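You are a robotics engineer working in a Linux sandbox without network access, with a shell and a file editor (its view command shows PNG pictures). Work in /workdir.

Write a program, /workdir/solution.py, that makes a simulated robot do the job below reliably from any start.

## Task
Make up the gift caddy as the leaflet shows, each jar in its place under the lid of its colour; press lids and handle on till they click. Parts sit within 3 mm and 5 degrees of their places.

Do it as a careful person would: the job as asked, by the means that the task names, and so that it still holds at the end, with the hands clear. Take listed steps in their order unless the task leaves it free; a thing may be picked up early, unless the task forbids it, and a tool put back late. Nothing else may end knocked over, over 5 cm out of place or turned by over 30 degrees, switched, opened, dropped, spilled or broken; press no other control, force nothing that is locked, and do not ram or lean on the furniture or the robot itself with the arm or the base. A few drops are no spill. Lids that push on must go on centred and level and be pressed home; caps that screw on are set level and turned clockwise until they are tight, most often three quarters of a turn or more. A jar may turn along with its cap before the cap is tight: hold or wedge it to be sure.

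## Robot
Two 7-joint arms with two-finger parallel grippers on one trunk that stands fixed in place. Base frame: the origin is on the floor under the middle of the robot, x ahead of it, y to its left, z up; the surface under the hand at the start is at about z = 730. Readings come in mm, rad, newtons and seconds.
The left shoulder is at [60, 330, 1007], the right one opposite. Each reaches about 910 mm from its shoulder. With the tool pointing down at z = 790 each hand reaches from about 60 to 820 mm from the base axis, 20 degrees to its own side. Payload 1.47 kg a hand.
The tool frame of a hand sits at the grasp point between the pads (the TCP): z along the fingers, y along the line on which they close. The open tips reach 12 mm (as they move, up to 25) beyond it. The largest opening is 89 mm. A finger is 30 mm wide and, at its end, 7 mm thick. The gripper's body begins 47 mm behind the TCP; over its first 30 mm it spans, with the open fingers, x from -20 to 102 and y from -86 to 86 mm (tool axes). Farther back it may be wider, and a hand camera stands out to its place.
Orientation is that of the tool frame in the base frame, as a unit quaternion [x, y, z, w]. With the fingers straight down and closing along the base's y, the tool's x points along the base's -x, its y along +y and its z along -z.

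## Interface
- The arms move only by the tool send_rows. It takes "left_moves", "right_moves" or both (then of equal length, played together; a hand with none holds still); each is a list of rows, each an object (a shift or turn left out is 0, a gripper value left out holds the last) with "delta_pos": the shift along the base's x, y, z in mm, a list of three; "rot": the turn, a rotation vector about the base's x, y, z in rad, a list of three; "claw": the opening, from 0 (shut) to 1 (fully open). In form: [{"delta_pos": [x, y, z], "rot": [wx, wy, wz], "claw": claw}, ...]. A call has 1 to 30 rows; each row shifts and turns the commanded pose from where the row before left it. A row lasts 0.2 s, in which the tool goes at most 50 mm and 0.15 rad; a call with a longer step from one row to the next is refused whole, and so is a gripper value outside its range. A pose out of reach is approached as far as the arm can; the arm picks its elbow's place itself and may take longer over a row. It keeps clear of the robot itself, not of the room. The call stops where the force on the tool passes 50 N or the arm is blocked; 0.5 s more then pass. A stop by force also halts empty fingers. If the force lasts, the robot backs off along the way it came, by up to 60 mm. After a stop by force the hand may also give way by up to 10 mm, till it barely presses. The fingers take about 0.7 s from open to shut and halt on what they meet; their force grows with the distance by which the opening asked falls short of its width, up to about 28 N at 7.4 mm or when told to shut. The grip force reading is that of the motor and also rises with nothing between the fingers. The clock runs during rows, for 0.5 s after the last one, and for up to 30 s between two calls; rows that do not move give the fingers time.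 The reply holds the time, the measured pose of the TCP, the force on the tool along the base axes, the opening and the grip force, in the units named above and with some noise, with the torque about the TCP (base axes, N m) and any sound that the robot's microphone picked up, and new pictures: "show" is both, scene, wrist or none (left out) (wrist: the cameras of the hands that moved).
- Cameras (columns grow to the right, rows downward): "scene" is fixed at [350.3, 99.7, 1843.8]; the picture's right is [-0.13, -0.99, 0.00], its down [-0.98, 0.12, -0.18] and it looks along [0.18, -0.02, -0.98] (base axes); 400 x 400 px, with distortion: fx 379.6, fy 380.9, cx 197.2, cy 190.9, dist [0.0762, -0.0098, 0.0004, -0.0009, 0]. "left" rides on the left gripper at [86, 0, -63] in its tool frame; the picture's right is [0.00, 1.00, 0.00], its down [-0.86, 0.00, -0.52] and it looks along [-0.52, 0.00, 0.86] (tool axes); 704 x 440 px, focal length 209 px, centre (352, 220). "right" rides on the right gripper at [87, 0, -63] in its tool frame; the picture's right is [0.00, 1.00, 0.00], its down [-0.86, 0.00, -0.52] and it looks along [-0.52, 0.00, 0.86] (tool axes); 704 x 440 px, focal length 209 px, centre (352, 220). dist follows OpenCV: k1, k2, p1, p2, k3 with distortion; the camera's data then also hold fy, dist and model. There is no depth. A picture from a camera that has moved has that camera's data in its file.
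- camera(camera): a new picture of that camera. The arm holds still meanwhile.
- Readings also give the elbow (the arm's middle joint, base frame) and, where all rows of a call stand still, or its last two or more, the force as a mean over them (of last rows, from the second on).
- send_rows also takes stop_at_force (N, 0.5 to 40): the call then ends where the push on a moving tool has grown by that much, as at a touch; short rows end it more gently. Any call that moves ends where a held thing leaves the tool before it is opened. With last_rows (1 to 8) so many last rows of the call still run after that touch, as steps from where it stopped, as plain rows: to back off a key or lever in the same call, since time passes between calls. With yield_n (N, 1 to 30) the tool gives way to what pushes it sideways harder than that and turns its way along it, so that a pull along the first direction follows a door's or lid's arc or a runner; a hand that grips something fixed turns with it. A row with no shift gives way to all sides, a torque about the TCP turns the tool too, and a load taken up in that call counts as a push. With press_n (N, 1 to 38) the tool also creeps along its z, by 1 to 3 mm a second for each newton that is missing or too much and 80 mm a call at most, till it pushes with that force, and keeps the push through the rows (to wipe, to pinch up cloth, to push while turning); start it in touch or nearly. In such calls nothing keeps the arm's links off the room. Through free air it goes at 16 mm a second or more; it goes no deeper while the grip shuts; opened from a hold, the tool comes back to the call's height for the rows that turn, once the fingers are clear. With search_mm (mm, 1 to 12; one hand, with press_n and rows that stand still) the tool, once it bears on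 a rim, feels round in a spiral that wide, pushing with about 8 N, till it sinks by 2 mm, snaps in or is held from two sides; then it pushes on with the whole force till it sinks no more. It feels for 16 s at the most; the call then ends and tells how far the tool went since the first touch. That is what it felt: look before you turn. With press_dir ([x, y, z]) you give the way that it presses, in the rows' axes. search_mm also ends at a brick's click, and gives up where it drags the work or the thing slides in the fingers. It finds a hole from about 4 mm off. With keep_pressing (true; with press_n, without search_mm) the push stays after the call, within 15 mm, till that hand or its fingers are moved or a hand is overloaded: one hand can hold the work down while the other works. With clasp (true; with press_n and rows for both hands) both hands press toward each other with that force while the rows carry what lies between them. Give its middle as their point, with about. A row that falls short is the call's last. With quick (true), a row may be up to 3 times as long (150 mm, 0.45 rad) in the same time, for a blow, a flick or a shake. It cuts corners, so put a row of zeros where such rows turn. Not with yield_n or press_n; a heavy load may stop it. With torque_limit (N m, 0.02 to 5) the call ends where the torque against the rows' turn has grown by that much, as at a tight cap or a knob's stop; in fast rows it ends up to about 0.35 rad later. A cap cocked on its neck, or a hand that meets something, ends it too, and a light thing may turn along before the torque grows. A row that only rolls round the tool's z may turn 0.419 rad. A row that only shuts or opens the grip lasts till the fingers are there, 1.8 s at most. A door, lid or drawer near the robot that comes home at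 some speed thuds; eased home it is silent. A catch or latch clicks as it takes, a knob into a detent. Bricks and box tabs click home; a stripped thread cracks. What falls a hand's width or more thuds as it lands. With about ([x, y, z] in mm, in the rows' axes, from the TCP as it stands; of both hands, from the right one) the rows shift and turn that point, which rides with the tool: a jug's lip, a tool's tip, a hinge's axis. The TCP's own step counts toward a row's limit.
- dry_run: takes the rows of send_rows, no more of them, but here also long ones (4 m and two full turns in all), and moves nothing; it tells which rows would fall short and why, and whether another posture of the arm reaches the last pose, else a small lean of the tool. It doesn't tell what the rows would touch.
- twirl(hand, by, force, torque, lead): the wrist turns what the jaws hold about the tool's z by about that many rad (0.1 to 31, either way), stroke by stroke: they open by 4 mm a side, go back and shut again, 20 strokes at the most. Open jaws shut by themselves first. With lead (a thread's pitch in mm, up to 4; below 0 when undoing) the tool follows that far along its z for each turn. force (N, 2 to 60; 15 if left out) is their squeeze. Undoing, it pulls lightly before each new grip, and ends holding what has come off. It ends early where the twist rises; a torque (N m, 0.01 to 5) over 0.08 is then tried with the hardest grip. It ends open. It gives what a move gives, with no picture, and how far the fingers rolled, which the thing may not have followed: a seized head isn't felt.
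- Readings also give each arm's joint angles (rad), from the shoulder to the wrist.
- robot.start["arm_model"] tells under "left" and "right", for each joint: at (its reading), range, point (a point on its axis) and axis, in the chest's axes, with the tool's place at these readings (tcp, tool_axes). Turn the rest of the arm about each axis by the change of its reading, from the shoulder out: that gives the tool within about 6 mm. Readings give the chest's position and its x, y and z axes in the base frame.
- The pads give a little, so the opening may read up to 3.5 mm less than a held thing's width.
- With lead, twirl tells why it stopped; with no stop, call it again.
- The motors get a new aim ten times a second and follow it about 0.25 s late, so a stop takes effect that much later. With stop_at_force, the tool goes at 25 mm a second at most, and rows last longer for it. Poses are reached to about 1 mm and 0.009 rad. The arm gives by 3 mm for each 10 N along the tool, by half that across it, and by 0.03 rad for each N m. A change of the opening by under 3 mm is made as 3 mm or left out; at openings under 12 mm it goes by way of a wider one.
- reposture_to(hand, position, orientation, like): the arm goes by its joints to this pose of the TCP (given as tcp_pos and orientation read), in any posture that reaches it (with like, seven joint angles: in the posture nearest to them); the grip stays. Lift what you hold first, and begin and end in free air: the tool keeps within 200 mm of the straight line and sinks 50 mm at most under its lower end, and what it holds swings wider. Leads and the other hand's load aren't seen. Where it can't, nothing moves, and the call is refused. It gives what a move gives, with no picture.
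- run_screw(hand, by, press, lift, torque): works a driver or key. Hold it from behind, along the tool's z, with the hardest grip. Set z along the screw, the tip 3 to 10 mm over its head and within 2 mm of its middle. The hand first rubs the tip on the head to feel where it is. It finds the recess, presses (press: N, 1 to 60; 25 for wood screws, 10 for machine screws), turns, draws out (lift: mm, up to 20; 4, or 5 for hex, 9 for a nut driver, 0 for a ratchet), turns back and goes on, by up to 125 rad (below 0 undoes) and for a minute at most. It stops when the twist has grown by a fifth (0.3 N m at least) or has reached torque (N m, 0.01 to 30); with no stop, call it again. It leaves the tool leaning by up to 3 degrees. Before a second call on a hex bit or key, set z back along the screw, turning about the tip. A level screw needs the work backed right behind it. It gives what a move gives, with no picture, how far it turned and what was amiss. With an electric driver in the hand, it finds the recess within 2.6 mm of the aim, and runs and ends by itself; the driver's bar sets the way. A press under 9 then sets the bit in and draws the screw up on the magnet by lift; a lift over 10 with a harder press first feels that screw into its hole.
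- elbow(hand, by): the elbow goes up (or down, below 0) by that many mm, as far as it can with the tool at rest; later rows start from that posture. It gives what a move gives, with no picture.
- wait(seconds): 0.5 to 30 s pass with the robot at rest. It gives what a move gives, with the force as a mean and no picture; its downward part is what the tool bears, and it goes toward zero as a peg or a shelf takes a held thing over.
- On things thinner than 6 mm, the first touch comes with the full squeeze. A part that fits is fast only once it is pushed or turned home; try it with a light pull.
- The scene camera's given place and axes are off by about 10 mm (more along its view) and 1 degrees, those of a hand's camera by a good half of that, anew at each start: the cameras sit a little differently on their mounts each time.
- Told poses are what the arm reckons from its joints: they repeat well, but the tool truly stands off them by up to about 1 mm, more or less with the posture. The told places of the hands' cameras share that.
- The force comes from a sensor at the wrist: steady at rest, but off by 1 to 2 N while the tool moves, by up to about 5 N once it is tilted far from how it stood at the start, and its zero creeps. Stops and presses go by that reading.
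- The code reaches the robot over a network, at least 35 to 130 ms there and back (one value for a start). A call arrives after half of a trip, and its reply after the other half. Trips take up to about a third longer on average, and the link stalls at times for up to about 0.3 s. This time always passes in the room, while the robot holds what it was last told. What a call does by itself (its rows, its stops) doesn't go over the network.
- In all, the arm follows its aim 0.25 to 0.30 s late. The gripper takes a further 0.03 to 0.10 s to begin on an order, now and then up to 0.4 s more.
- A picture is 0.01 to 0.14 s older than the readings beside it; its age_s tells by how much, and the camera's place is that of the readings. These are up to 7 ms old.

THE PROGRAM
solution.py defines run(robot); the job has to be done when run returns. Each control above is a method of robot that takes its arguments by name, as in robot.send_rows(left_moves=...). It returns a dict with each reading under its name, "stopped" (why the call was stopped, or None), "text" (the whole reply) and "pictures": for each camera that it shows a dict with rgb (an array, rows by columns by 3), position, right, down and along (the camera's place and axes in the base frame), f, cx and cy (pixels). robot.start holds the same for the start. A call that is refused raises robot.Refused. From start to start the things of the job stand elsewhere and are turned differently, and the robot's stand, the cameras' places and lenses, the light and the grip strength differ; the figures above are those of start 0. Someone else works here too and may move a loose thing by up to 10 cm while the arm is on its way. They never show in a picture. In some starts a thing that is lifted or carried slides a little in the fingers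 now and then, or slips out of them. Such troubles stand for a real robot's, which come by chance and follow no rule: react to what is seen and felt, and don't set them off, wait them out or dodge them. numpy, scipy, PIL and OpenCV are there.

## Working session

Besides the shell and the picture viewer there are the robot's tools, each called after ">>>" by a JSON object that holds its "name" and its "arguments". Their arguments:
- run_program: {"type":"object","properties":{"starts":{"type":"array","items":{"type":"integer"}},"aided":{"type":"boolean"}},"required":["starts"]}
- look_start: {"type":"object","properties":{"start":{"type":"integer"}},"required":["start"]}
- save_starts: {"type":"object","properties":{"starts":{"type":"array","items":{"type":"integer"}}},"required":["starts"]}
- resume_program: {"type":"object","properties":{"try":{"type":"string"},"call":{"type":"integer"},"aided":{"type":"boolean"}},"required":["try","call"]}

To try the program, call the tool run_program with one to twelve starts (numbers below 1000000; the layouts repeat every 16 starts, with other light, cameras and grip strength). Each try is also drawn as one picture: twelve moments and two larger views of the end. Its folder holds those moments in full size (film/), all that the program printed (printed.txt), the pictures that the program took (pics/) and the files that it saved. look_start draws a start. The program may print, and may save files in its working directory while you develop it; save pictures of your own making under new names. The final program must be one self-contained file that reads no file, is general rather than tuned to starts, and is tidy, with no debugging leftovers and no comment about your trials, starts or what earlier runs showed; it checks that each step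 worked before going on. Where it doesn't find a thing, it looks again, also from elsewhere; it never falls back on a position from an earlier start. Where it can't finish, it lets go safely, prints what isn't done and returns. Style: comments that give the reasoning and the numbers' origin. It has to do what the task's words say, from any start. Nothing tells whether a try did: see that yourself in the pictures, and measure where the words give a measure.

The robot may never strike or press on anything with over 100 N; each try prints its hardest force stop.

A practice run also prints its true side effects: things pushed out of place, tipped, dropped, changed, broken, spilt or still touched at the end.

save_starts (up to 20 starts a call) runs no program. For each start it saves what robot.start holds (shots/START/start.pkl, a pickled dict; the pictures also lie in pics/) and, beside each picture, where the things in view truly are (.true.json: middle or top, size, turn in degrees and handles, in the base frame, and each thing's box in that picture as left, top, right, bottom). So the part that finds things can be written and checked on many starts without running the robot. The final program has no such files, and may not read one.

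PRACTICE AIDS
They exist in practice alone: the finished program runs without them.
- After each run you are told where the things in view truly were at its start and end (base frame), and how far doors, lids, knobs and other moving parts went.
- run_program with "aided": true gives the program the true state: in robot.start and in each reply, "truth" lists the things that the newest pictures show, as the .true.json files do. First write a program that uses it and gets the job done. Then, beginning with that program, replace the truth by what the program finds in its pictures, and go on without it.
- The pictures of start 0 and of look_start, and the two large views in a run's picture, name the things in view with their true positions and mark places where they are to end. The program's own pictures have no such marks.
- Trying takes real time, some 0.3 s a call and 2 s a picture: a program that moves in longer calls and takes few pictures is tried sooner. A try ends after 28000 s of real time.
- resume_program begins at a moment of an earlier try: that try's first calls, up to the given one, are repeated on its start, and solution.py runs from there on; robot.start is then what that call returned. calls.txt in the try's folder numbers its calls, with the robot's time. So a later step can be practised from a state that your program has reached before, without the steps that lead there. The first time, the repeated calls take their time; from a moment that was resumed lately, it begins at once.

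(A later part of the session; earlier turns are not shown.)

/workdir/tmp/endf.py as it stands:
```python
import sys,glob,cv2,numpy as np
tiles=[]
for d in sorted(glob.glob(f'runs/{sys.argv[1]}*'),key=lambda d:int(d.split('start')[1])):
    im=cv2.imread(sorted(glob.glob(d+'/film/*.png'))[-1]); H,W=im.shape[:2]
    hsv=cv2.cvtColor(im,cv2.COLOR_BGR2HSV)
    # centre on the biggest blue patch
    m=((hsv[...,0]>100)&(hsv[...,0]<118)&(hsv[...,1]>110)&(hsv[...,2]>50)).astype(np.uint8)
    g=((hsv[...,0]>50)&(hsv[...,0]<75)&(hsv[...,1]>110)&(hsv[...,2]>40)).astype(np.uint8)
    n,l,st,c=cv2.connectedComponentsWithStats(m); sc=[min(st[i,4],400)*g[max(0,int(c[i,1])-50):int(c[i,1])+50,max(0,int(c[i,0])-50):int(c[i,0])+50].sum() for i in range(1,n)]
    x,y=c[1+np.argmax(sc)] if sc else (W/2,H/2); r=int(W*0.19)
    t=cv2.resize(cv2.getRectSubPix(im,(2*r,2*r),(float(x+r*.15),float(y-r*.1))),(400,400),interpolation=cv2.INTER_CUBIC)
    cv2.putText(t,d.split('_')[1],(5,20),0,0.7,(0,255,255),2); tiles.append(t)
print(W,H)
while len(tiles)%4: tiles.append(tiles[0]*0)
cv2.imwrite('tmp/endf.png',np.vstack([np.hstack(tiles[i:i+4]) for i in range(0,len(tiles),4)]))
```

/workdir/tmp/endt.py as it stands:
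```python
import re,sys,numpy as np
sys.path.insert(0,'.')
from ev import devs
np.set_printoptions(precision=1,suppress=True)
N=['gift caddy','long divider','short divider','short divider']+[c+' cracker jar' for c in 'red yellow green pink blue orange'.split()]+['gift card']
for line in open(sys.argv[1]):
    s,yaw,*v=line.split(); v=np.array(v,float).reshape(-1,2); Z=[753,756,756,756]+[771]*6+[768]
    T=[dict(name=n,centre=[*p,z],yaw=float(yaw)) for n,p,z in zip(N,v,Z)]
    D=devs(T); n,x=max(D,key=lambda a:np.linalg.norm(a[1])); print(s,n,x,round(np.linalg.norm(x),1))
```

View /workdir/tmp/z183.png

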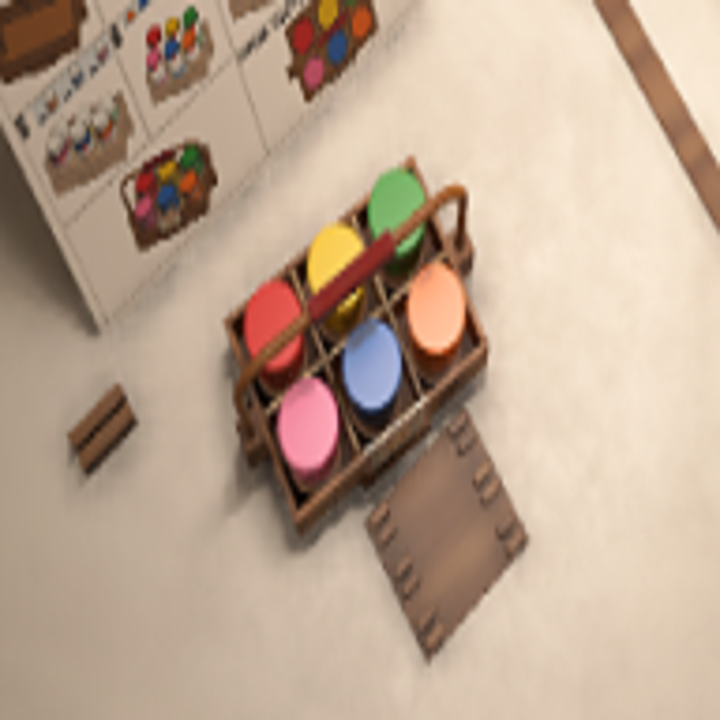

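>>> {"name": "run_program", "arguments": {"starts": [191,192,193,194,195,196,197,198,199,200,201,202], "aided": false}}

```text
start 191: the program ran to its end; ended at 734 s after 355 calls; force stops 0; side effects: none; picture: runs/066_start191/film.png
truly, at the start (base frame, mm): gift caddy middle [697.0, 50.0, 753.0], turned -90.0 degrees; long divider middle [590.0, 30.0, 754.0], turned -90.0 degrees; short divider middle [510.0, 30.0, 754.0], turned -90.0 degrees; short divider middle [550.0, 30.0, 754.0], turned -90.0 degrees; red cracker jar middle [725.0, 355.0, 765.0], turned -52.0 degrees; yellow cracker jar middle [590.0, 410.0, 765.0], turned -143.0 degrees; green cracker jar middle [333.0, 291.0, 765.0], turned 134.0 degrees; pink cracker jar middle [397.0, 136.0, 765.0], turned -106.0 degrees; blue cracker jar middle [645.0, 248.0, 765.0], turned 46.0 degrees; orange cracker jar middle [491.0, 214.0, 765.0], turned 22.0 degrees; gift card middle [810.0, 275.0, 768.0], turned -90.0 degrees; red jar lid middle [639.0, -143.0, 737.0], turned 11.0 degrees; yellow jar lid middle [532.0, -262.0, 737.0], turned 164.0 degrees; green jar lid middle [397.0, 38.0, 737.0], turned -62.0 degrees; pink jar lid middle [631.0, -269.0, 737.0], turned 82.0 degrees; blue jar lid middle [775.0, -161.0, 737.0], turned 121.0 degrees
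truly, at the end (base frame, mm): gift caddy middle [693.0, 52.0, 753.0], turned -90.0 degrees; long divider middle [697.0, 51.0, 756.0], turned -90.0 degrees; short divider middle [698.0, 16.0, 756.0], turned 0.0 degrees; short divider middle [698.0, 87.0, 756.0], turned 0.0 degrees; red cracker jar middle [734.0, 124.0, 771.0], turned -67.0 degrees; yellow cracker jar middle [733.0, 51.0, 771.0], turned -143.0 degrees; green cracker jar middle [734.0, -21.0, 771.0], turned -167.0 degrees; pink cracker jar middle [661.0, 125.0, 771.0], turned -91.0 degrees; blue cracker jar middle [661.0, 52.0, 771.0], turned 15.0 degrees; orange cracker jar middle [662.0, -20.0, 771.0], turned 23.0 degrees; gift card middle [619.0, 53.0, 768.0], turned -90.0 degrees; red jar lid middle [734.0, 124.0, 803.0], turned 10.0 degrees; yellow jar lid middle [733.0, 51.0, 803.0], turned -166.0 degrees; green jar lid middle [734.0, -21.0, 803.0], turned -62.0 degrees; pink jar lid middle [661.0, 125.0, 803.0], turned 111.0 degrees; blue jar lid middle [661.0, 52.0, 803.0], turned 151.0 degrees

start 192: the program ran to its end; ended at 756 s after 371 calls; force stops 0; side effects: none; picture: runs/066_start192/film.png
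truly, at the start (base frame, mm): gift caddy middle [716.0, 80.0, 753.0], turned -90.0 degrees; long divider middle [590.0, 80.0, 754.0], turned -90.0 degrees; short divider middle [510.0, 80.0, 754.0], turned -90.0 degrees; short divider middle [550.0, 80.0, 754.0], turned -90.0 degrees; red cracker jar middle [742.0, 268.0, 765.0], turned 173.0 degrees; yellow cracker jar middle [538.0, 293.0, 765.0], turned -156.0 degrees; green cracker jar middle [659.0, 391.0, 765.0], turned 43.0 degrees; pink cracker jar middle [633.0, 262.0, 765.0], turned 178.0 degrees; blue cracker jar middle [431.0, 234.0, 765.0], turned -166.0 degrees; orange cracker jar middle [491.0, 425.0, 765.0], turned -156.0 degrees; gift card middle [810.0, 325.0, 768.0], turned -90.0 degrees; red jar lid middle [449.0, -240.0, 737.0], turned -152.0 degrees; yellow jar lid middle [844.0, -209.0, 737.0], turned 31.0 degrees; green jar lid middle [594.0, -104.0, 737.0], turned -96.0 degrees; pink jar lid middle [408.0, -28.0, 737.0], turned 45.0 degrees; blue jar lid middle [723.0, -121.0, 737.0], turned -73.0 degrees
truly, at the end (base frame, mm): gift caddy middle [714.0, 81.0, 753.0], turned -90.0 degrees; long divider middle [719.0, 81.0, 756.0], turned -90.0 degrees; short divider middle [719.0, 45.0, 756.0], turned 0.0 degrees; short divider middle [719.0, 117.0, 756.0], turned 0.0 degrees; red cracker jar middle [754.0, 153.0, 771.0], turned 172.0 degrees; yellow cracker jar middle [755.0, 81.0, 771.0], turned 158.0 degrees; green cracker jar middle [754.0, 9.0, 771.0], turned -2.0 degrees; pink cracker jar middle [682.0, 153.0, 771.0], turned 163.0 degrees; blue cracker jar middle [684.0, 82.0, 771.0], turned 167.0 degrees; orange cracker jar middle [684.0, 8.0, 771.0], turned 143.0 degrees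; gift card middle [639.0, 81.0, 768.0], turned -90.0 degrees; red jar lid middle [754.0, 153.0, 803.0], turned -123.0 degrees; yellow jar lid middle [755.0, 81.0, 803.0], turned 105.0 degrees; green jar lid middle [754.0, 9.0, 803.0], turned -96.0 degrees; pink jar lid middle [682.0, 153.0, 803.0], turned 44.0 degrees; blue jar lid middle [684.0, 82.0, 803.0], turned -43.0 degrees
Trying again: the pink jar has been moved.

start 193: the program ran to its end; ended at 720 s after 373 calls; force stops 0; side effects: none; picture: runs/066_start193/film.png
truly, at the start (base frame, mm): gift caddy middle [732.0, 98.0, 753.0], turned -100.0 degrees; long divider middle [590.0, 80.0, 754.0], turned -90.0 degrees; short divider middle [510.0, 80.0, 754.0], turned -90.0 degrees; short divider middle [550.0, 80.0, 754.0], turned -90.0 degrees; red cracker jar middle [879.0, 427.0, 765.0], turned 43.0 degrees; yellow cracker jar middle [732.0, 437.0, 765.0], turned -165.0 degrees; green cracker jar middle [565.0, 259.0, 765.0], turned -34.0 degrees; pink cracker jar middle [427.0, 251.0, 765.0], turned 176.0 degrees; blue cracker jar middle [623.0, 368.0, 765.0], turned 138.0 degrees; orange cracker jar middle [523.0, 385.0, 765.0], turned -31.0 degrees; gift card middle [810.0, 325.0, 768.0], turned -90.0 degrees; red jar lid middle [464.0, -176.0, 737.0], turned -158.0 degrees; yellow jar lid middle [583.0, -216.0, 737.0], turned 41.0 degrees; green jar lid middle [423.0, 170.0, 737.0], turned -13.0 degrees; pink jar lid middle [442.0, 78.0, 737.0], turned -85.0 degrees; blue jar lid middle [622.0, -111.0, 737.0], turned 149.0 degrees
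truly, at the end (base frame, mm): gift caddy middle [730.0, 101.0, 753.0], turned -100.0 degrees; long divider middle [734.0, 100.0, 756.0], turned -100.0 degrees; short divider middle [728.0, 65.0, 756.0], turned -9.0 degrees; short divider middle [740.0, 136.0, 756.0], turned -10.0 degrees; red cracker jar middle [782.0, 167.0, 771.0], turned 28.0 degrees; yellow cracker jar middle [769.0, 95.0, 771.0], turned 149.0 degrees; green cracker jar middle [759.0, 23.0, 771.0], turned -49.0 degrees; pink cracker jar middle [710.0, 178.0, 771.0], turned 179.0 degrees; blue cracker jar middle [699.0, 106.0, 771.0], turned 167.0 degrees; orange cracker jar middle [687.0, 35.0, 771.0], turned -76.0 degrees; gift card middle [657.0, 113.0, 768.0], turned -99.0 degrees; red jar lid middle [782.0, 167.0, 803.0], turned -128.0 degrees; yellow jar lid middle [769.0, 95.0, 803.0], turned 55.0 degrees; green jar lid middle [759.0, 23.0, 803.0], turned -28.0 degrees; pink jar lid middle [710.0, 178.0, 803.0], turned -70.0 degrees; blue jar lid middle [699.0, 106.0, 803.0], turned 149.0 degrees
Trying again: the pink jar has been moved.

start 194: the program ran to its end; ended at 873 s after 445 calls; force stops 0; side effects: none; picture: runs/066_start194/film.png
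truly, at the start (base frame, mm): gift caddy middle [728.0, 65.0, 753.0], turned 77.0 degrees; long divider middle [590.0, 30.0, 754.0], turned -90.0 degrees; short divider middle [510.0, 30.0, 754.0], turned -90.0 degrees; short divider middle [550.0, 30.0, 754.0], turned -90.0 degrees; red cracker jar middle [443.0, 281.0, 765.0], turned 153.0 degrees; yellow cracker jar middle [681.0, 279.0, 765.0], turned 38.0 degrees; green cracker jar middle [388.0, 385.0, 765.0], turned 70.0 degrees; pink cracker jar middle [383.0, 114.0, 765.0], turned 168.0 degrees; blue cracker jar middle [567.0, 217.0, 765.0], turned 82.0 degrees; orange cracker jar middle [567.0, 388.0, 765.0], turned 28.0 degrees; gift card middle [810.0, 275.0, 768.0], turned -90.0 degrees; red jar lid middle [620.0, -411.0, 737.0], turned -90.0 degrees; yellow jar lid middle [348.0, -103.0, 737.0], turned -143.0 degrees; green jar lid middle [724.0, -396.0, 737.0], turned -96.0 degrees; pink jar lid middle [840.0, -275.0, 737.0], turned -7.0 degrees; blue jar lid middle [801.0, -164.0, 737.0], turned 121.0 degrees
truly, at the end (base frame, mm): gift caddy middle [703.0, 71.0, 753.0], turned -98.0 degrees; long divider middle [707.0, 71.0, 756.0], turned -98.0 degrees; short divider middle [702.0, 36.0, 756.0], turned -8.0 degrees; short divider middle [713.0, 106.0, 756.0], turned -8.0 degrees; red cracker jar middle [752.0, 137.0, 771.0], turned 153.0 degrees; yellow cracker jar middle [743.0, 66.0, 771.0], turned 9.0 degrees; green cracker jar middle [734.0, -5.0, 771.0], turned 72.0 degrees; pink cracker jar middle [680.0, 147.0, 771.0], turned -177.0 degrees; blue cracker jar middle [672.0, 77.0, 771.0], turned 51.0 degrees; orange cracker jar middle [661.0, 5.0, 771.0], turned -18.0 degrees;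 gift card middle [629.0, 83.0, 768.0], turned -98.0 degrees; red jar lid middle [752.0, 137.0, 803.0], turned 29.0 degrees; yellow jar lid middle [743.0, 66.0, 803.0], turned -142.0 degrees; green jar lid middle [734.0, -5.0, 803.0], turned 38.0 degrees; pink jar lid middle [680.0, 147.0, 803.0], turned 67.0 degrees; blue jar lid middle [672.0, 77.0, 803.0], turned 133.0 degrees
Trying again: the caddy slipped out of the fingers.

start 195: the program ran to its end; ended at 781 s after 395 calls; force stops 0; side effects: none; picture: runs/066_start195/film.png
truly, at the start (base frame, mm): gift caddy middle [713.0, 96.0, 753.0], turned -91.0 degrees; long divider middle [590.0, 80.0, 754.0], turned -90.0 degrees; short divider middle [510.0, 80.0, 754.0], turned -90.0 degrees; short divider middle [550.0, 80.0, 754.0], turned -90.0 degrees; red cracker jar middle [891.0, 326.0, 765.0], turned 104.0 degrees; yellow cracker jar middle [447.0, 117.0, 765.0], turned -30.0 degrees; green cracker jar middle [578.0, 252.0, 765.0], turned -165.0 degrees; pink cracker jar middle [475.0, 241.0, 765.0], turned -175.0 degrees; blue cracker jar middle [713.0, 400.0, 765.0], turned -92.0 degrees; orange cracker jar middle [486.0, 381.0, 765.0], turned -46.0 degrees; gift card middle [810.0, 325.0, 768.0], turned -90.0 degrees; red jar lid middle [353.0, -148.0, 737.0], turned 5.0 degrees; yellow jar lid middle [455.0, -99.0, 737.0], turned -161.0 degrees; green jar lid middle [428.0, 24.0, 737.0], turned -127.0 degrees; pink jar lid middle [640.0, -353.0, 737.0], turned -21.0 degrees; blue jar lid middle [614.0, -119.0, 737.0], turned -86.0 degrees
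truly, at the end (base frame, mm): gift caddy middle [710.0, 97.0, 753.0], turned -91.0 degrees; long divider middle [714.0, 97.0, 756.0], turned -91.0 degrees; short divider middle [713.0, 61.0, 756.0], turned 179.0 degrees; short divider middle [715.0, 133.0, 756.0], turned -2.0 degrees; red cracker jar middle [751.0, 169.0, 771.0], turned 88.0 degrees; yellow cracker jar middle [750.0, 97.0, 771.0], turned -51.0 degrees; green cracker jar middle [748.0, 24.0, 771.0], turned 165.0 degrees; pink cracker jar middle [679.0, 170.0, 771.0], turned -174.0 degrees; blue cracker jar middle [677.0, 98.0, 771.0], turned -136.0 degrees; orange cracker jar middle [676.0, 27.0, 771.0], turned -92.0 degrees; gift card middle [635.0, 99.0, 768.0], turned -91.0 degrees; red jar lid middle [751.0, 169.0, 803.0], turned 20.0 degrees; yellow jar lid middle [750.0, 97.0, 803.0], turned -161.0 degrees; green jar lid middle [748.0, 24.0, 803.0], turned -127.0 degrees; pink jar lid middle [679.0, 170.0, 803.0], turned 104.0 degrees; blue jar lid middle [677.0, 98.0, 803.0], turned -88.0 degrees
Trying again: the pink lid slipped out of the fingers.

start 196: the program ran to its end; ended at 765 s after 391 calls; force stops 0; side effects: none; picture: runs/066_start196/film.png
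truly, at the start (base frame, mm): gift caddy middle [720.0, 28.0, 753.0], turned -90.0 degrees; long divider middle [590.0, 30.0, 754.0], turned -90.0 degrees; short divider middle [510.0, 30.0, 754.0], turned -90.0 degrees; short divider middle [550.0, 30.0, 754.0], turned -90.0 degrees; red cracker jar middle [747.0, 245.0, 765.0], turned 90.0 degrees; yellow cracker jar middle [650.0, 224.0, 765.0], turned -166.0 degrees; green cracker jar middle [694.0, 361.0, 765.0], turned 23.0 degrees; pink cracker jar middle [420.0, 126.0, 765.0], turned -140.0 degrees; blue cracker jar middle [603.0, 333.0, 765.0], turned 117.0 degrees; orange cracker jar middle [457.0, 234.0, 765.0], turned 142.0 degrees; gift card middle [810.0, 275.0, 768.0], turned -90.0 degrees; red jar lid middle [429.0, 14.0, 737.0], turned 160.0 degrees; yellow jar lid middle [760.0, -206.0, 737.0], turned -22.0 degrees; green jar lid middle [516.0, -142.0, 737.0], turned -119.0 degrees; pink jar lid middle [341.0, -133.0, 737.0], turned -175.0 degrees; blue jar lid middle [672.0, -172.0, 737.0], turned 78.0 degrees
truly, at the end (base frame, mm): gift caddy middle [717.0, 32.0, 753.0], turned -91.0 degrees; long divider middle [721.0, 32.0, 756.0], turned -91.0 degrees; short divider middle [721.0, -4.0, 756.0], turned 179.0 degrees; short divider middle [722.0, 68.0, 756.0], turned -1.0 degrees; red cracker jar middle [757.0, 104.0, 771.0], turned 90.0 degrees; yellow cracker jar middle [759.0, 32.0, 771.0], turned 165.0 degrees; green cracker jar middle [757.0, -39.0, 771.0], turned -23.0 degrees; pink cracker jar middle [686.0, 105.0, 771.0], turned -141.0 degrees; blue cracker jar middle [685.0, 33.0, 771.0], turned 72.0 degrees; orange cracker jar middle [685.0, -40.0, 771.0], turned 142.0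 degrees; gift card middle [644.0, 34.0, 768.0], turned -91.0 degrees; red jar lid middle [757.0, 104.0, 803.0], turned 161.0 degrees; yellow jar lid middle [759.0, 32.0, 803.0], turned 7.0 degrees; green jar lid middle [757.0, -39.0, 803.0], turned -105.0 degrees; pink jar lid middle [686.0, 105.0, 803.0], turned -160.0 degrees; blue jar lid middle [685.0, 33.0, 803.0], turned 105.0 degrees
Trying again: the long divider slipped out of the fingers.

start 197: the program ran to its end; ended at 733 s after 377 calls; force stops 0; side effects: none; picture: runs/066_start197/film.png
truly, at the start (base frame, mm): gift caddy middle [716.0, 76.0, 753.0], turned -89.0 degrees; long divider middle [590.0, 80.0, 754.0], turned -90.0 degrees; short divider middle [510.0, 80.0, 754.0], turned -90.0 degrees; short divider middle [550.0, 80.0, 754.0], turned -90.0 degrees; red cracker jar middle [858.0, 431.0, 765.0], turned -74.0 degrees; yellow cracker jar middle [725.0, 421.0, 765.0], turned -144.0 degrees; green cracker jar middle [386.0, 355.0, 765.0], turned -164.0 degrees; pink cracker jar middle [629.0, 298.0, 765.0], turned -15.0 degrees; blue cracker jar middle [539.0, 262.0, 765.0], turned 118.0 degrees; orange cracker jar middle [520.0, 437.0, 765.0], turned -63.0 degrees; gift card middle [810.0, 325.0, 768.0], turned -90.0 degrees; red jar lid middle [408.0, -163.0, 737.0], turned -160.0 degrees; yellow jar lid middle [433.0, 27.0, 737.0], turned 90.0 degrees; green jar lid middle [694.0, -107.0, 737.0], turned 178.0 degrees; pink jar lid middle [592.0, -122.0, 737.0], turned -103.0 degrees; blue jar lid middle [874.0, -142.0, 737.0], turned 26.0 degrees
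truly, at the end (base frame, mm): gift caddy middle [715.0, 78.0, 753.0], turned -89.0 degrees; long divider middle [719.0, 78.0, 756.0], turned -89.0 degrees; short divider middle [720.0, 43.0, 756.0], turned 1.0 degrees; short divider middle [719.0, 114.0, 756.0], turned 0.0 degrees; red cracker jar middle [754.0, 150.0, 771.0], turned -103.0 degrees; yellow cracker jar middle [755.0, 79.0, 771.0], turned 140.0 degrees; green cracker jar middle [757.0, 8.0, 771.0], turned -149.0 degrees; pink cracker jar middle [683.0, 150.0, 771.0], turned -30.0 degrees; blue cracker jar middle [683.0, 78.0, 771.0], turned 88.0 degrees; orange cracker jar middle [685.0, 7.0, 771.0], turned -124.0 degrees; gift card middle [640.0, 77.0, 768.0], turned -89.0 degrees; red jar lid middle [754.0, 150.0, 803.0], turned -160.0 degrees; yellow jar lid middle [755.0, 79.0, 803.0], turned 89.0 degrees; green jar lid middle [757.0, 8.0, 803.0], turned -167.0 degrees; pink jar lid middle [683.0, 150.0, 803.0], turned -55.0 degrees; blue jar lid middle [683.0, 78.0, 803.0], turned 73.0 degrees

start 198: the program ran to its end; ended at 743 s after 387 calls; force stops 0; side effects: none; picture: runs/066_start198/film.png
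truly, at the start (base frame, mm): gift caddy middle [735.0, 73.0, 753.0], turned -101.0 degrees; long divider middle [590.0, 80.0, 754.0], turned -90.0 degrees; short divider middle [510.0, 80.0, 754.0], turned -90.0 degrees; short divider middle [550.0, 80.0, 754.0], turned -90.0 degrees; red cracker jar middle [744.0, 431.0, 765.0], turned 136.0 degrees; yellow cracker jar middle [444.0, 419.0, 765.0], turned -30.0 degrees; green cracker jar middle [928.0, 368.0, 765.0], turned -70.0 degrees; pink cracker jar middle [446.0, 277.0, 765.0], turned 62.0 degrees; blue cracker jar middle [685.0, 289.0, 765.0], turned -120.0 degrees; orange cracker jar middle [538.0, 451.0, 765.0], turned -163.0 degrees; gift card middle [810.0, 325.0, 768.0], turned -90.0 degrees; red jar lid middle [723.0, -157.0, 737.0], turned 45.0 degrees; yellow jar lid middle [359.0, -149.0, 737.0], turned -102.0 degrees; green jar lid middle [381.0, 89.0, 737.0], turned -79.0 degrees; pink jar lid middle [499.0, -214.0, 737.0], turned 156.0 degrees; blue jar lid middle [593.0, -172.0, 737.0], turned 49.0 degrees
truly, at the end (base frame, mm): gift caddy middle [732.0, 72.0, 753.0], turned -102.0 degrees; long divider middle [736.0, 72.0, 756.0], turned -102.0 degrees; short divider middle [729.0, 36.0, 756.0], turned -12.0 degrees; short divider middle [743.0, 107.0, 756.0], turned -12.0 degrees; red cracker jar middle [786.0, 134.0, 771.0], turned 123.0 degrees; yellow cracker jar middle [770.0, 63.0, 771.0], turned -75.0 degrees; green cracker jar middle [757.0, -5.0, 771.0], turned -55.0 degrees; pink cracker jar middle [715.0, 150.0, 771.0], turned 62.0 degrees; blue cracker jar middle [700.0, 79.0, 771.0], turned 180.0 degrees; orange cracker jar middle [686.0, 9.0, 771.0], turned 122.0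 degrees; gift card middle [659.0, 87.0, 768.0], turned -102.0 degrees; red jar lid middle [786.0, 134.0, 803.0], turned 47.0 degrees; yellow jar lid middle [770.0, 63.0, 803.0], turned -103.0 degrees; green jar lid middle [757.0, -5.0, 803.0], turned -94.0 degrees; pink jar lid middle [715.0, 150.0, 803.0], turned 141.0 degrees; blue jar lid middle [700.0, 79.0, 803.0], turned 34.0 degrees
Trying again: the blue jar has been moved.

start 199: the program ran to its end; ended at 736 s after 383 calls; force stops 0; side effects: none; picture: runs/066_start199/film.png
truly, at the start (base frame, mm): gift caddy middle [700.0, 83.0, 753.0], turned -96.0 degrees; long divider middle [590.0, 80.0, 754.0], turned -90.0 degrees; short divider middle [510.0, 80.0, 754.0], turned -90.0 degrees; short divider middle [550.0, 80.0, 754.0], turned -90.0 degrees; red cracker jar middle [864.0, 458.0, 765.0], turned 160.0 degrees; yellow cracker jar middle [541.0, 260.0, 765.0], turned -174.0 degrees; green cracker jar middle [680.0, 339.0, 765.0], turned -125.0 degrees; pink cracker jar middle [400.0, 126.0, 765.0], turned 169.0 degrees; blue cracker jar middle [571.0, 351.0, 765.0], turned -151.0 degrees; orange cracker jar middle [454.0, 290.0, 765.0], turned 171.0 degrees; gift card middle [810.0, 325.0, 768.0], turned -90.0 degrees; red jar lid middle [399.0, -79.0, 737.0], turned -95.0 degrees; yellow jar lid middle [457.0, -198.0, 737.0], turned 22.0 degrees; green jar lid middle [505.0, -98.0, 737.0], turned 51.0 degrees; pink jar lid middle [806.0, -129.0, 737.0], turned 115.0 degrees; blue jar lid middle [716.0, -106.0, 737.0], turned -94.0 degrees
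truly, at the end (base frame, mm): gift caddy middle [697.0, 87.0, 753.0], turned -96.0 degrees; long divider middle [701.0, 87.0, 756.0], turned -96.0 degrees; short divider middle [697.0, 51.0, 756.0], turned -6.0 degrees; short divider middle [705.0, 123.0, 756.0], turned -7.0 degrees; red cracker jar middle [744.0, 154.0, 771.0], turned 130.0 degrees; yellow cracker jar middle [736.0, 83.0, 771.0], turned 155.0 degrees; green cracker jar middle [729.0, 13.0, 771.0], turned -170.0 degrees; pink cracker jar middle [673.0, 163.0, 771.0], turned -177.0 degrees; blue cracker jar middle [666.0, 92.0, 771.0], turned 165.0 degrees; orange cracker jar middle [657.0, 20.0, 771.0], turned 147.0 degrees; gift card middle [622.0, 95.0, 768.0], turned -96.0 degrees; red jar lid middle [744.0, 154.0, 803.0], turned -66.0 degrees; yellow jar lid middle [736.0, 83.0, 803.0], turned 21.0 degrees; green jar lid middle [729.0, 13.0, 803.0], turned 65.0 degrees; pink jar lid middle [673.0, 163.0, 803.0], turned 145.0 degrees; blue jar lid middle [666.0, 92.0, 803.0], turned -94.0 degrees
Trying again: the blue jar has been moved.

start 200: the program ran to its end; ended at 844 s after 423 calls; force stops 0; side effects: none; picture: runs/066_start200/film.png
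truly, at the start (base frame, mm): gift caddy middle [734.0, 100.0, 753.0], turned -92.0 degrees; long divider middle [590.0, 80.0, 754.0], turned -90.0 degrees; short divider middle [510.0, 80.0, 754.0], turned -90.0 degrees; short divider middle [550.0, 80.0, 754.0], turned -90.0 degrees; red cracker jar middle [889.0, 402.0, 765.0], turned -137.0 degrees; yellow cracker jar middle [399.0, 158.0, 765.0], turned 164.0 degrees; green cracker jar middle [631.0, 436.0, 765.0], turned -26.0 degrees; pink cracker jar middle [572.0, 254.0, 765.0], turned 169.0 degrees; blue cracker jar middle [461.0, 344.0, 765.0], turned 160.0 degrees; orange cracker jar middle [680.0, 310.0, 765.0], turned -126.0 degrees; gift card middle [810.0, 325.0, 768.0], turned -90.0 degrees; red jar lid middle [517.0, -90.0, 737.0], turned 31.0 degrees; yellow jar lid middle [636.0, -184.0, 737.0], turned -102.0 degrees; green jar lid middle [721.0, -169.0, 737.0], turned 91.0 degrees; pink jar lid middle [395.0, 27.0, 737.0], turned -55.0 degrees; blue jar lid middle [817.0, -145.0, 737.0], turned 59.0 degrees
truly, at the end (base frame, mm): gift caddy middle [732.0, 102.0, 753.0], turned -92.0 degrees; long divider middle [736.0, 102.0, 756.0], turned -92.0 degrees; short divider middle [735.0, 66.0, 756.0], turned -2.0 degrees; short divider middle [737.0, 138.0, 756.0], turned -2.0 degrees; red cracker jar middle [774.0, 173.0, 771.0], turned -151.0 degrees; yellow cracker jar middle [771.0, 101.0, 771.0], turned 163.0 degrees; green cracker jar middle [770.0, 29.0, 771.0], turned -86.0 degrees; pink cracker jar middle [702.0, 175.0, 771.0], turned 170.0 degrees; blue cracker jar middle [701.0, 104.0, 771.0], turned 115.0 degrees; orange cracker jar middle [697.0, 31.0, 771.0], turned -170.0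 degrees; gift card middle [657.0, 105.0, 768.0], turned -92.0 degrees; red jar lid middle [774.0, 173.0, 803.0], turned 31.0 degrees; yellow jar lid middle [771.0, 101.0, 803.0], turned -101.0 degrees; green jar lid middle [770.0, 29.0, 803.0], turned 108.0 degrees; pink jar lid middle [702.0, 175.0, 803.0], turned -55.0 degrees; blue jar lid middle [701.0, 104.0, 803.0], turned 89.0 degrees
Trying again: the green lid slipped out of the fingers.
Trying again: the orange lid has been moved.

start 201: the program ran to its end; ended at 801 s after 409 calls; force stops 0; side effects: none; picture: runs/066_start201/film.png
truly, at the start (base frame, mm): gift caddy middle [737.0, 179.0, 753.0], turned -97.0 degrees; long divider middle [590.0, 180.0, 754.0], turned -90.0 degrees; short divider middle [510.0, 180.0, 754.0], turned -90.0 degrees; short divider middle [550.0, 180.0, 754.0], turned -90.0 degrees; red cracker jar middle [397.0, 261.0, 765.0], turned 0.0 degrees; yellow cracker jar middle [710.0, 534.0, 765.0], turned 124.0 degrees; green cracker jar middle [859.0, 511.0, 765.0], turned 79.0 degrees; pink cracker jar middle [577.0, 481.0, 765.0], turned 89.0 degrees; blue cracker jar middle [520.0, 363.0, 765.0], turned -21.0 degrees; orange cracker jar middle [689.0, 382.0, 765.0], turned -6.0 degrees; gift card middle [810.0, 425.0, 768.0], turned -90.0 degrees; red jar lid middle [563.0, -35.0, 737.0], turned 126.0 degrees; yellow jar lid middle [827.0, -58.0, 737.0], turned 18.0 degrees; green jar lid middle [537.0, 58.0, 737.0], turned -107.0 degrees; pink jar lid middle [370.0, 106.0, 737.0], turned 13.0 degrees; blue jar lid middle [695.0, -25.0, 737.0], turned -94.0 degrees
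truly, at the end (base frame, mm): gift caddy middle [734.0, 182.0, 753.0], turned -96.0 degrees; long divider middle [738.0, 182.0, 756.0], turned -96.0 degrees; short divider middle [735.0, 146.0, 756.0], turned -6.0 degrees; short divider middle [743.0, 217.0, 756.0], turned -7.0 degrees; red cracker jar middle [782.0, 249.0, 771.0], turned -30.0 degrees; yellow cracker jar middle [774.0, 178.0, 771.0], turned 64.0 degrees; green cracker jar middle [766.0, 106.0, 771.0], turned 80.0 degrees; pink cracker jar middle [710.0, 257.0, 771.0], turned 74.0 degrees; blue cracker jar middle [703.0, 185.0, 771.0], turned -65.0 degrees; orange cracker jar middle [695.0, 114.0, 771.0], turned -51.0 degrees; gift card middle [660.0, 190.0, 768.0], turned -96.0 degrees; red jar lid middle [782.0, 249.0, 803.0], turned 141.0 degrees; yellow jar lid middle [774.0, 178.0, 803.0], turned 92.0 degrees; green jar lid middle [766.0, 106.0, 803.0], turned -98.0 degrees; pink jar lid middle [710.0, 257.0, 803.0], turned 9.0 degrees; blue jar lid middle [703.0, 185.0, 803.0], turned -124.0 degrees
Trying again: the yellow lid slipped out of the fingers.
Trying again: the green lid slipped out of the fingers.

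start 202: the program ran to its end; ended at 717 s after 366 calls; force stops 0; side effects: none; picture: runs/066_start202/film.png
truly, at the start (base frame, mm): gift caddy middle [716.0, 80.0, 753.0], turned -90.0 degrees; long divider middle [590.0, 80.0, 754.0], turned -90.0 degrees; short divider middle [510.0, 80.0, 754.0], turned -90.0 degrees; short divider middle [550.0, 80.0, 754.0], turned -90.0 degrees; red cracker jar middle [738.0, 269.0, 765.0], turned -142.0 degrees; yellow cracker jar middle [705.0, 433.0, 765.0], turned -54.0 degrees; green cracker jar middle [882.0, 439.0, 765.0], turned 31.0 degrees; pink cracker jar middle [548.0, 372.0, 765.0], turned 120.0 degrees; blue cracker jar middle [451.0, 433.0, 765.0], turned 26.0 degrees; orange cracker jar middle [382.0, 155.0, 765.0], turned 13.0 degrees; gift card middle [810.0, 325.0, 768.0], turned -90.0 degrees; red jar lid middle [407.0, -86.0, 737.0], turned -165.0 degrees; yellow jar lid middle [753.0, -155.0, 737.0], turned 104.0 degrees; green jar lid middle [434.0, 6.0, 737.0], turned -84.0 degrees; pink jar lid middle [655.0, -119.0, 737.0], turned -88.0 degrees; blue jar lid middle [555.0, -162.0, 737.0], turned -159.0 degrees
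truly, at the end (base frame, mm): gift caddy middle [713.0, 82.0, 753.0], turned -90.0 degrees; long divider middle [718.0, 82.0, 756.0], turned -90.0 degrees; short divider middle [718.0, 47.0, 756.0], turned 0.0 degrees; short divider middle [717.0, 118.0, 756.0], turned 0.0 degrees; red cracker jar middle [753.0, 155.0, 771.0], turned -142.0 degrees; yellow cracker jar middle [754.0, 83.0, 771.0], turned -99.0 degrees; green cracker jar middle [755.0, 10.0, 771.0], turned 32.0 degrees; pink cracker jar middle [681.0, 154.0, 771.0], turned 106.0 degrees; blue cracker jar middle [681.0, 83.0, 771.0], turned -34.0 degrees; orange cracker jar middle [682.0, 10.0, 771.0], turned -3.0 degrees; gift card middle [639.0, 82.0, 768.0], turned -90.0 degrees; red jar lid middle [753.0, 155.0, 803.0], turned -166.0 degrees; yellow jar lid middle [754.0, 83.0, 803.0], turned 133.0 degrees; green jar lid middle [755.0, 10.0, 803.0], turned -83.0 degrees; pink jar lid middle [681.0, 154.0, 803.0], turned -86.0 degrees; blue jar lid middle [681.0, 83.0, 803.0], turned -159.0 degrees
```

```bash
cd /workdir && export PYTHONPATH=.:$PYTHONPATH && cat > tmp/e066.txt <<'E'
191 -90 693 52 697 51 698 16 698 87 734 124 733 51 734 -21 661 125 661 52 662 -20 619 53
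192 -90 714 81 719 81 719 45 719 117 754 153 755 81 754 9 682 153 684 82 684 8 639 81
193 -100 730 101 734 100 728 65 740 136 782 167 769 95 759 23 710 178 699 106 687 35 657 113
194 -98 703 71 707 71 702 36 713 106 752 137 743 66 734 -5 680 147 672 77 661 5 629 83
195 -91 710 97 714 97 713 61 715 133 751 169 750 97 748 24 679 170 677 98 676 27 635 99
196 -91 717 32 721 32 721 -4 722 68 757 104 759 32 757 -39 686 105 685 33 685 -40 644 34
197 -89 715 78 719 78 720 43 719 114 754 150 755 79 757 8 683 150 683 78 685 7 640 77
198 -102 732 72 736 72 729 36 743 107 786 134 770 63 757 -5 715 150 700 79 686 9 659 87
199 -96 697 87 701 87 697 51 705 123 744 154 736 83 729 13 673 163 666 92 657 20 622 95
200 -92 732 102 736 102 735 66 737 138 774 173 771 101 770 29 702 175 701 104 697 31 657 105
201 -96 734 182 738 182 735 146 743 217 782 249 774 178 766 106 710 257 703 185 695 114 660 190
202 -90 713 82 718 82 718 47 717 118 753 155 754 83 755 10 681 154 681 83 682 10 639 82
E
python tmp/endt.py tmp/e066.txt; python tmp/endf.py 066; md5sum solution.py runs/066_start202/solution.py
```

```text
191 grej [ 0.7 -0.9  0. ] 1.1
192 bluj [1.5 1.1 0. ] 1.9
193 redj [-0.1  1.7  0. ] 1.7
194 gifc [-0.9  1.6  0. ] 1.9
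195 bluj [-1.5  0.2  0. ] 1.5
196 gifc [1.  1.4 0. ] 1.7
197 oraj [0.4 1.4 0. ] 1.5
198 yelj [-1.5 -1.   0. ] 1.8
199 grej [-0.6  1.9  0. ] 2.0
200 yelj [-1.5  0.3  0. ] 1.5
201 shod [ 0.7 -0.3  0. ] 0.7
202 bluj [-0.5  1.3  0. ] 1.4
640 400
97f18b5dce3c60d610e3a4163e3e12f4  solution.py
97f18b5dce3c60d610e3a4163e3e12f4  runs/066_start202/solution.py
```

View /workdir/tmp/endf.png

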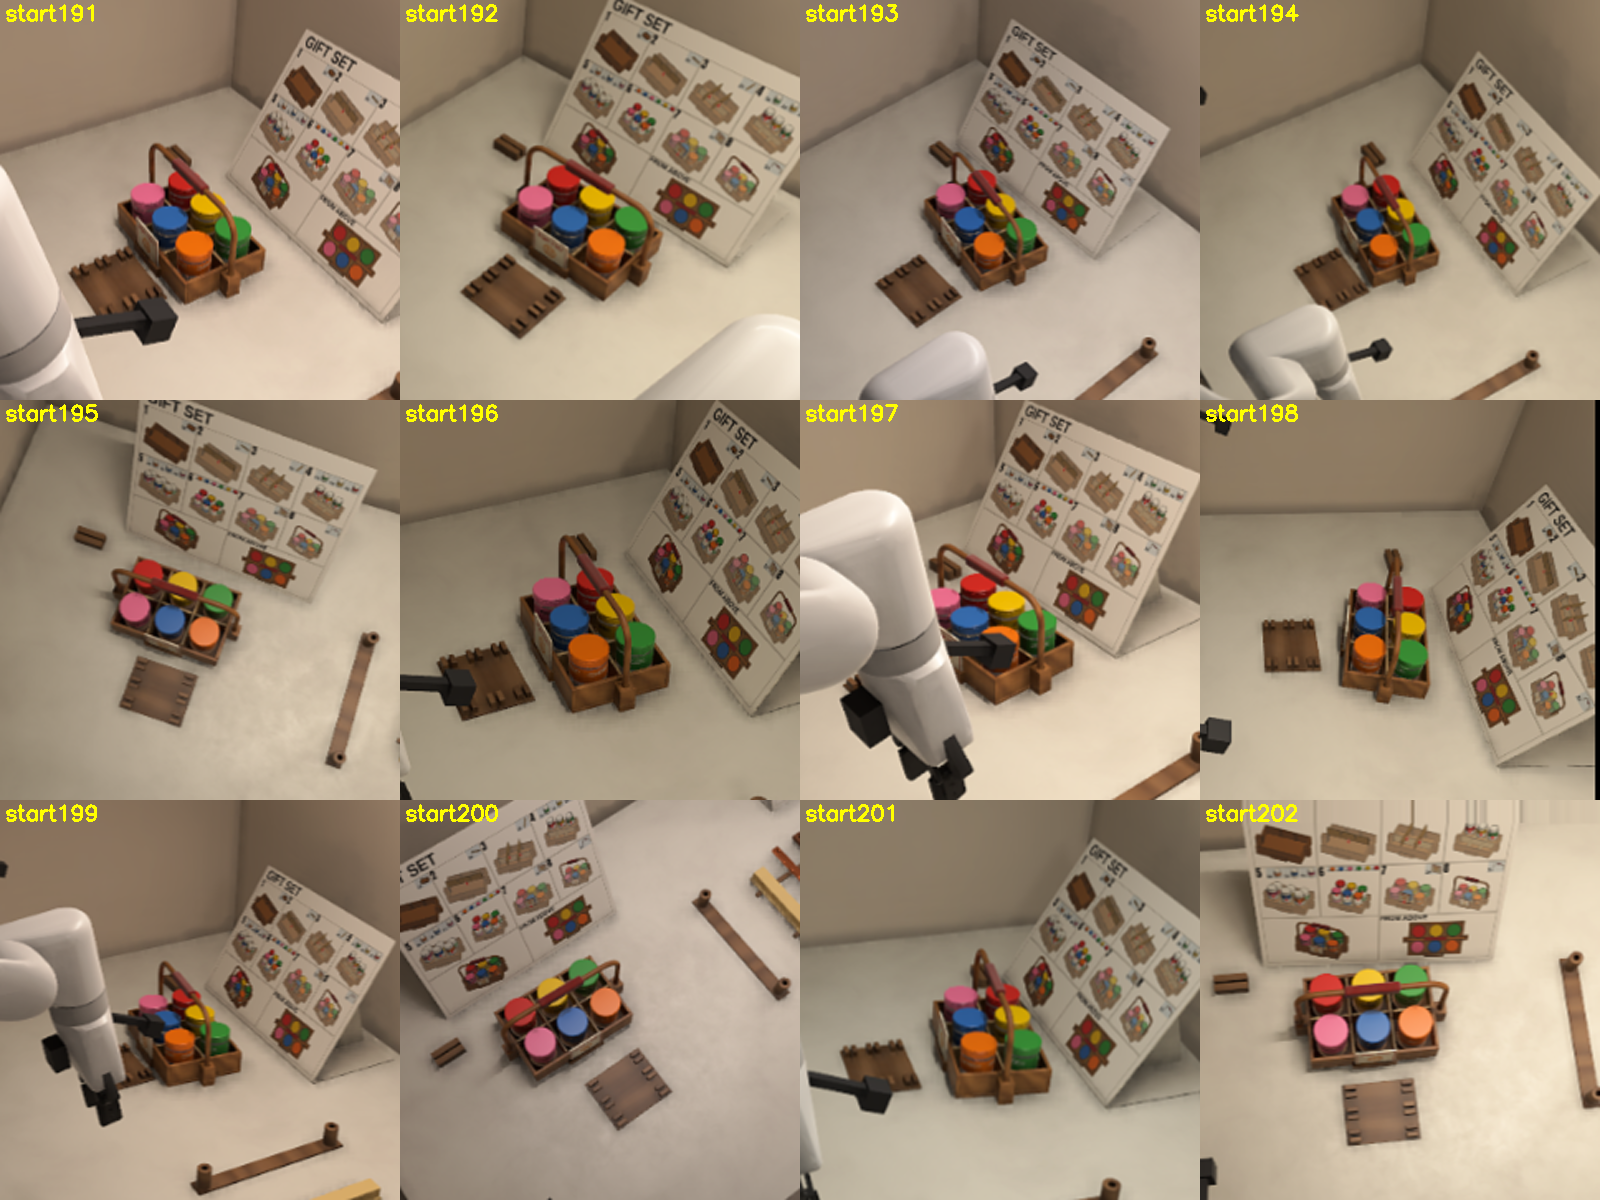

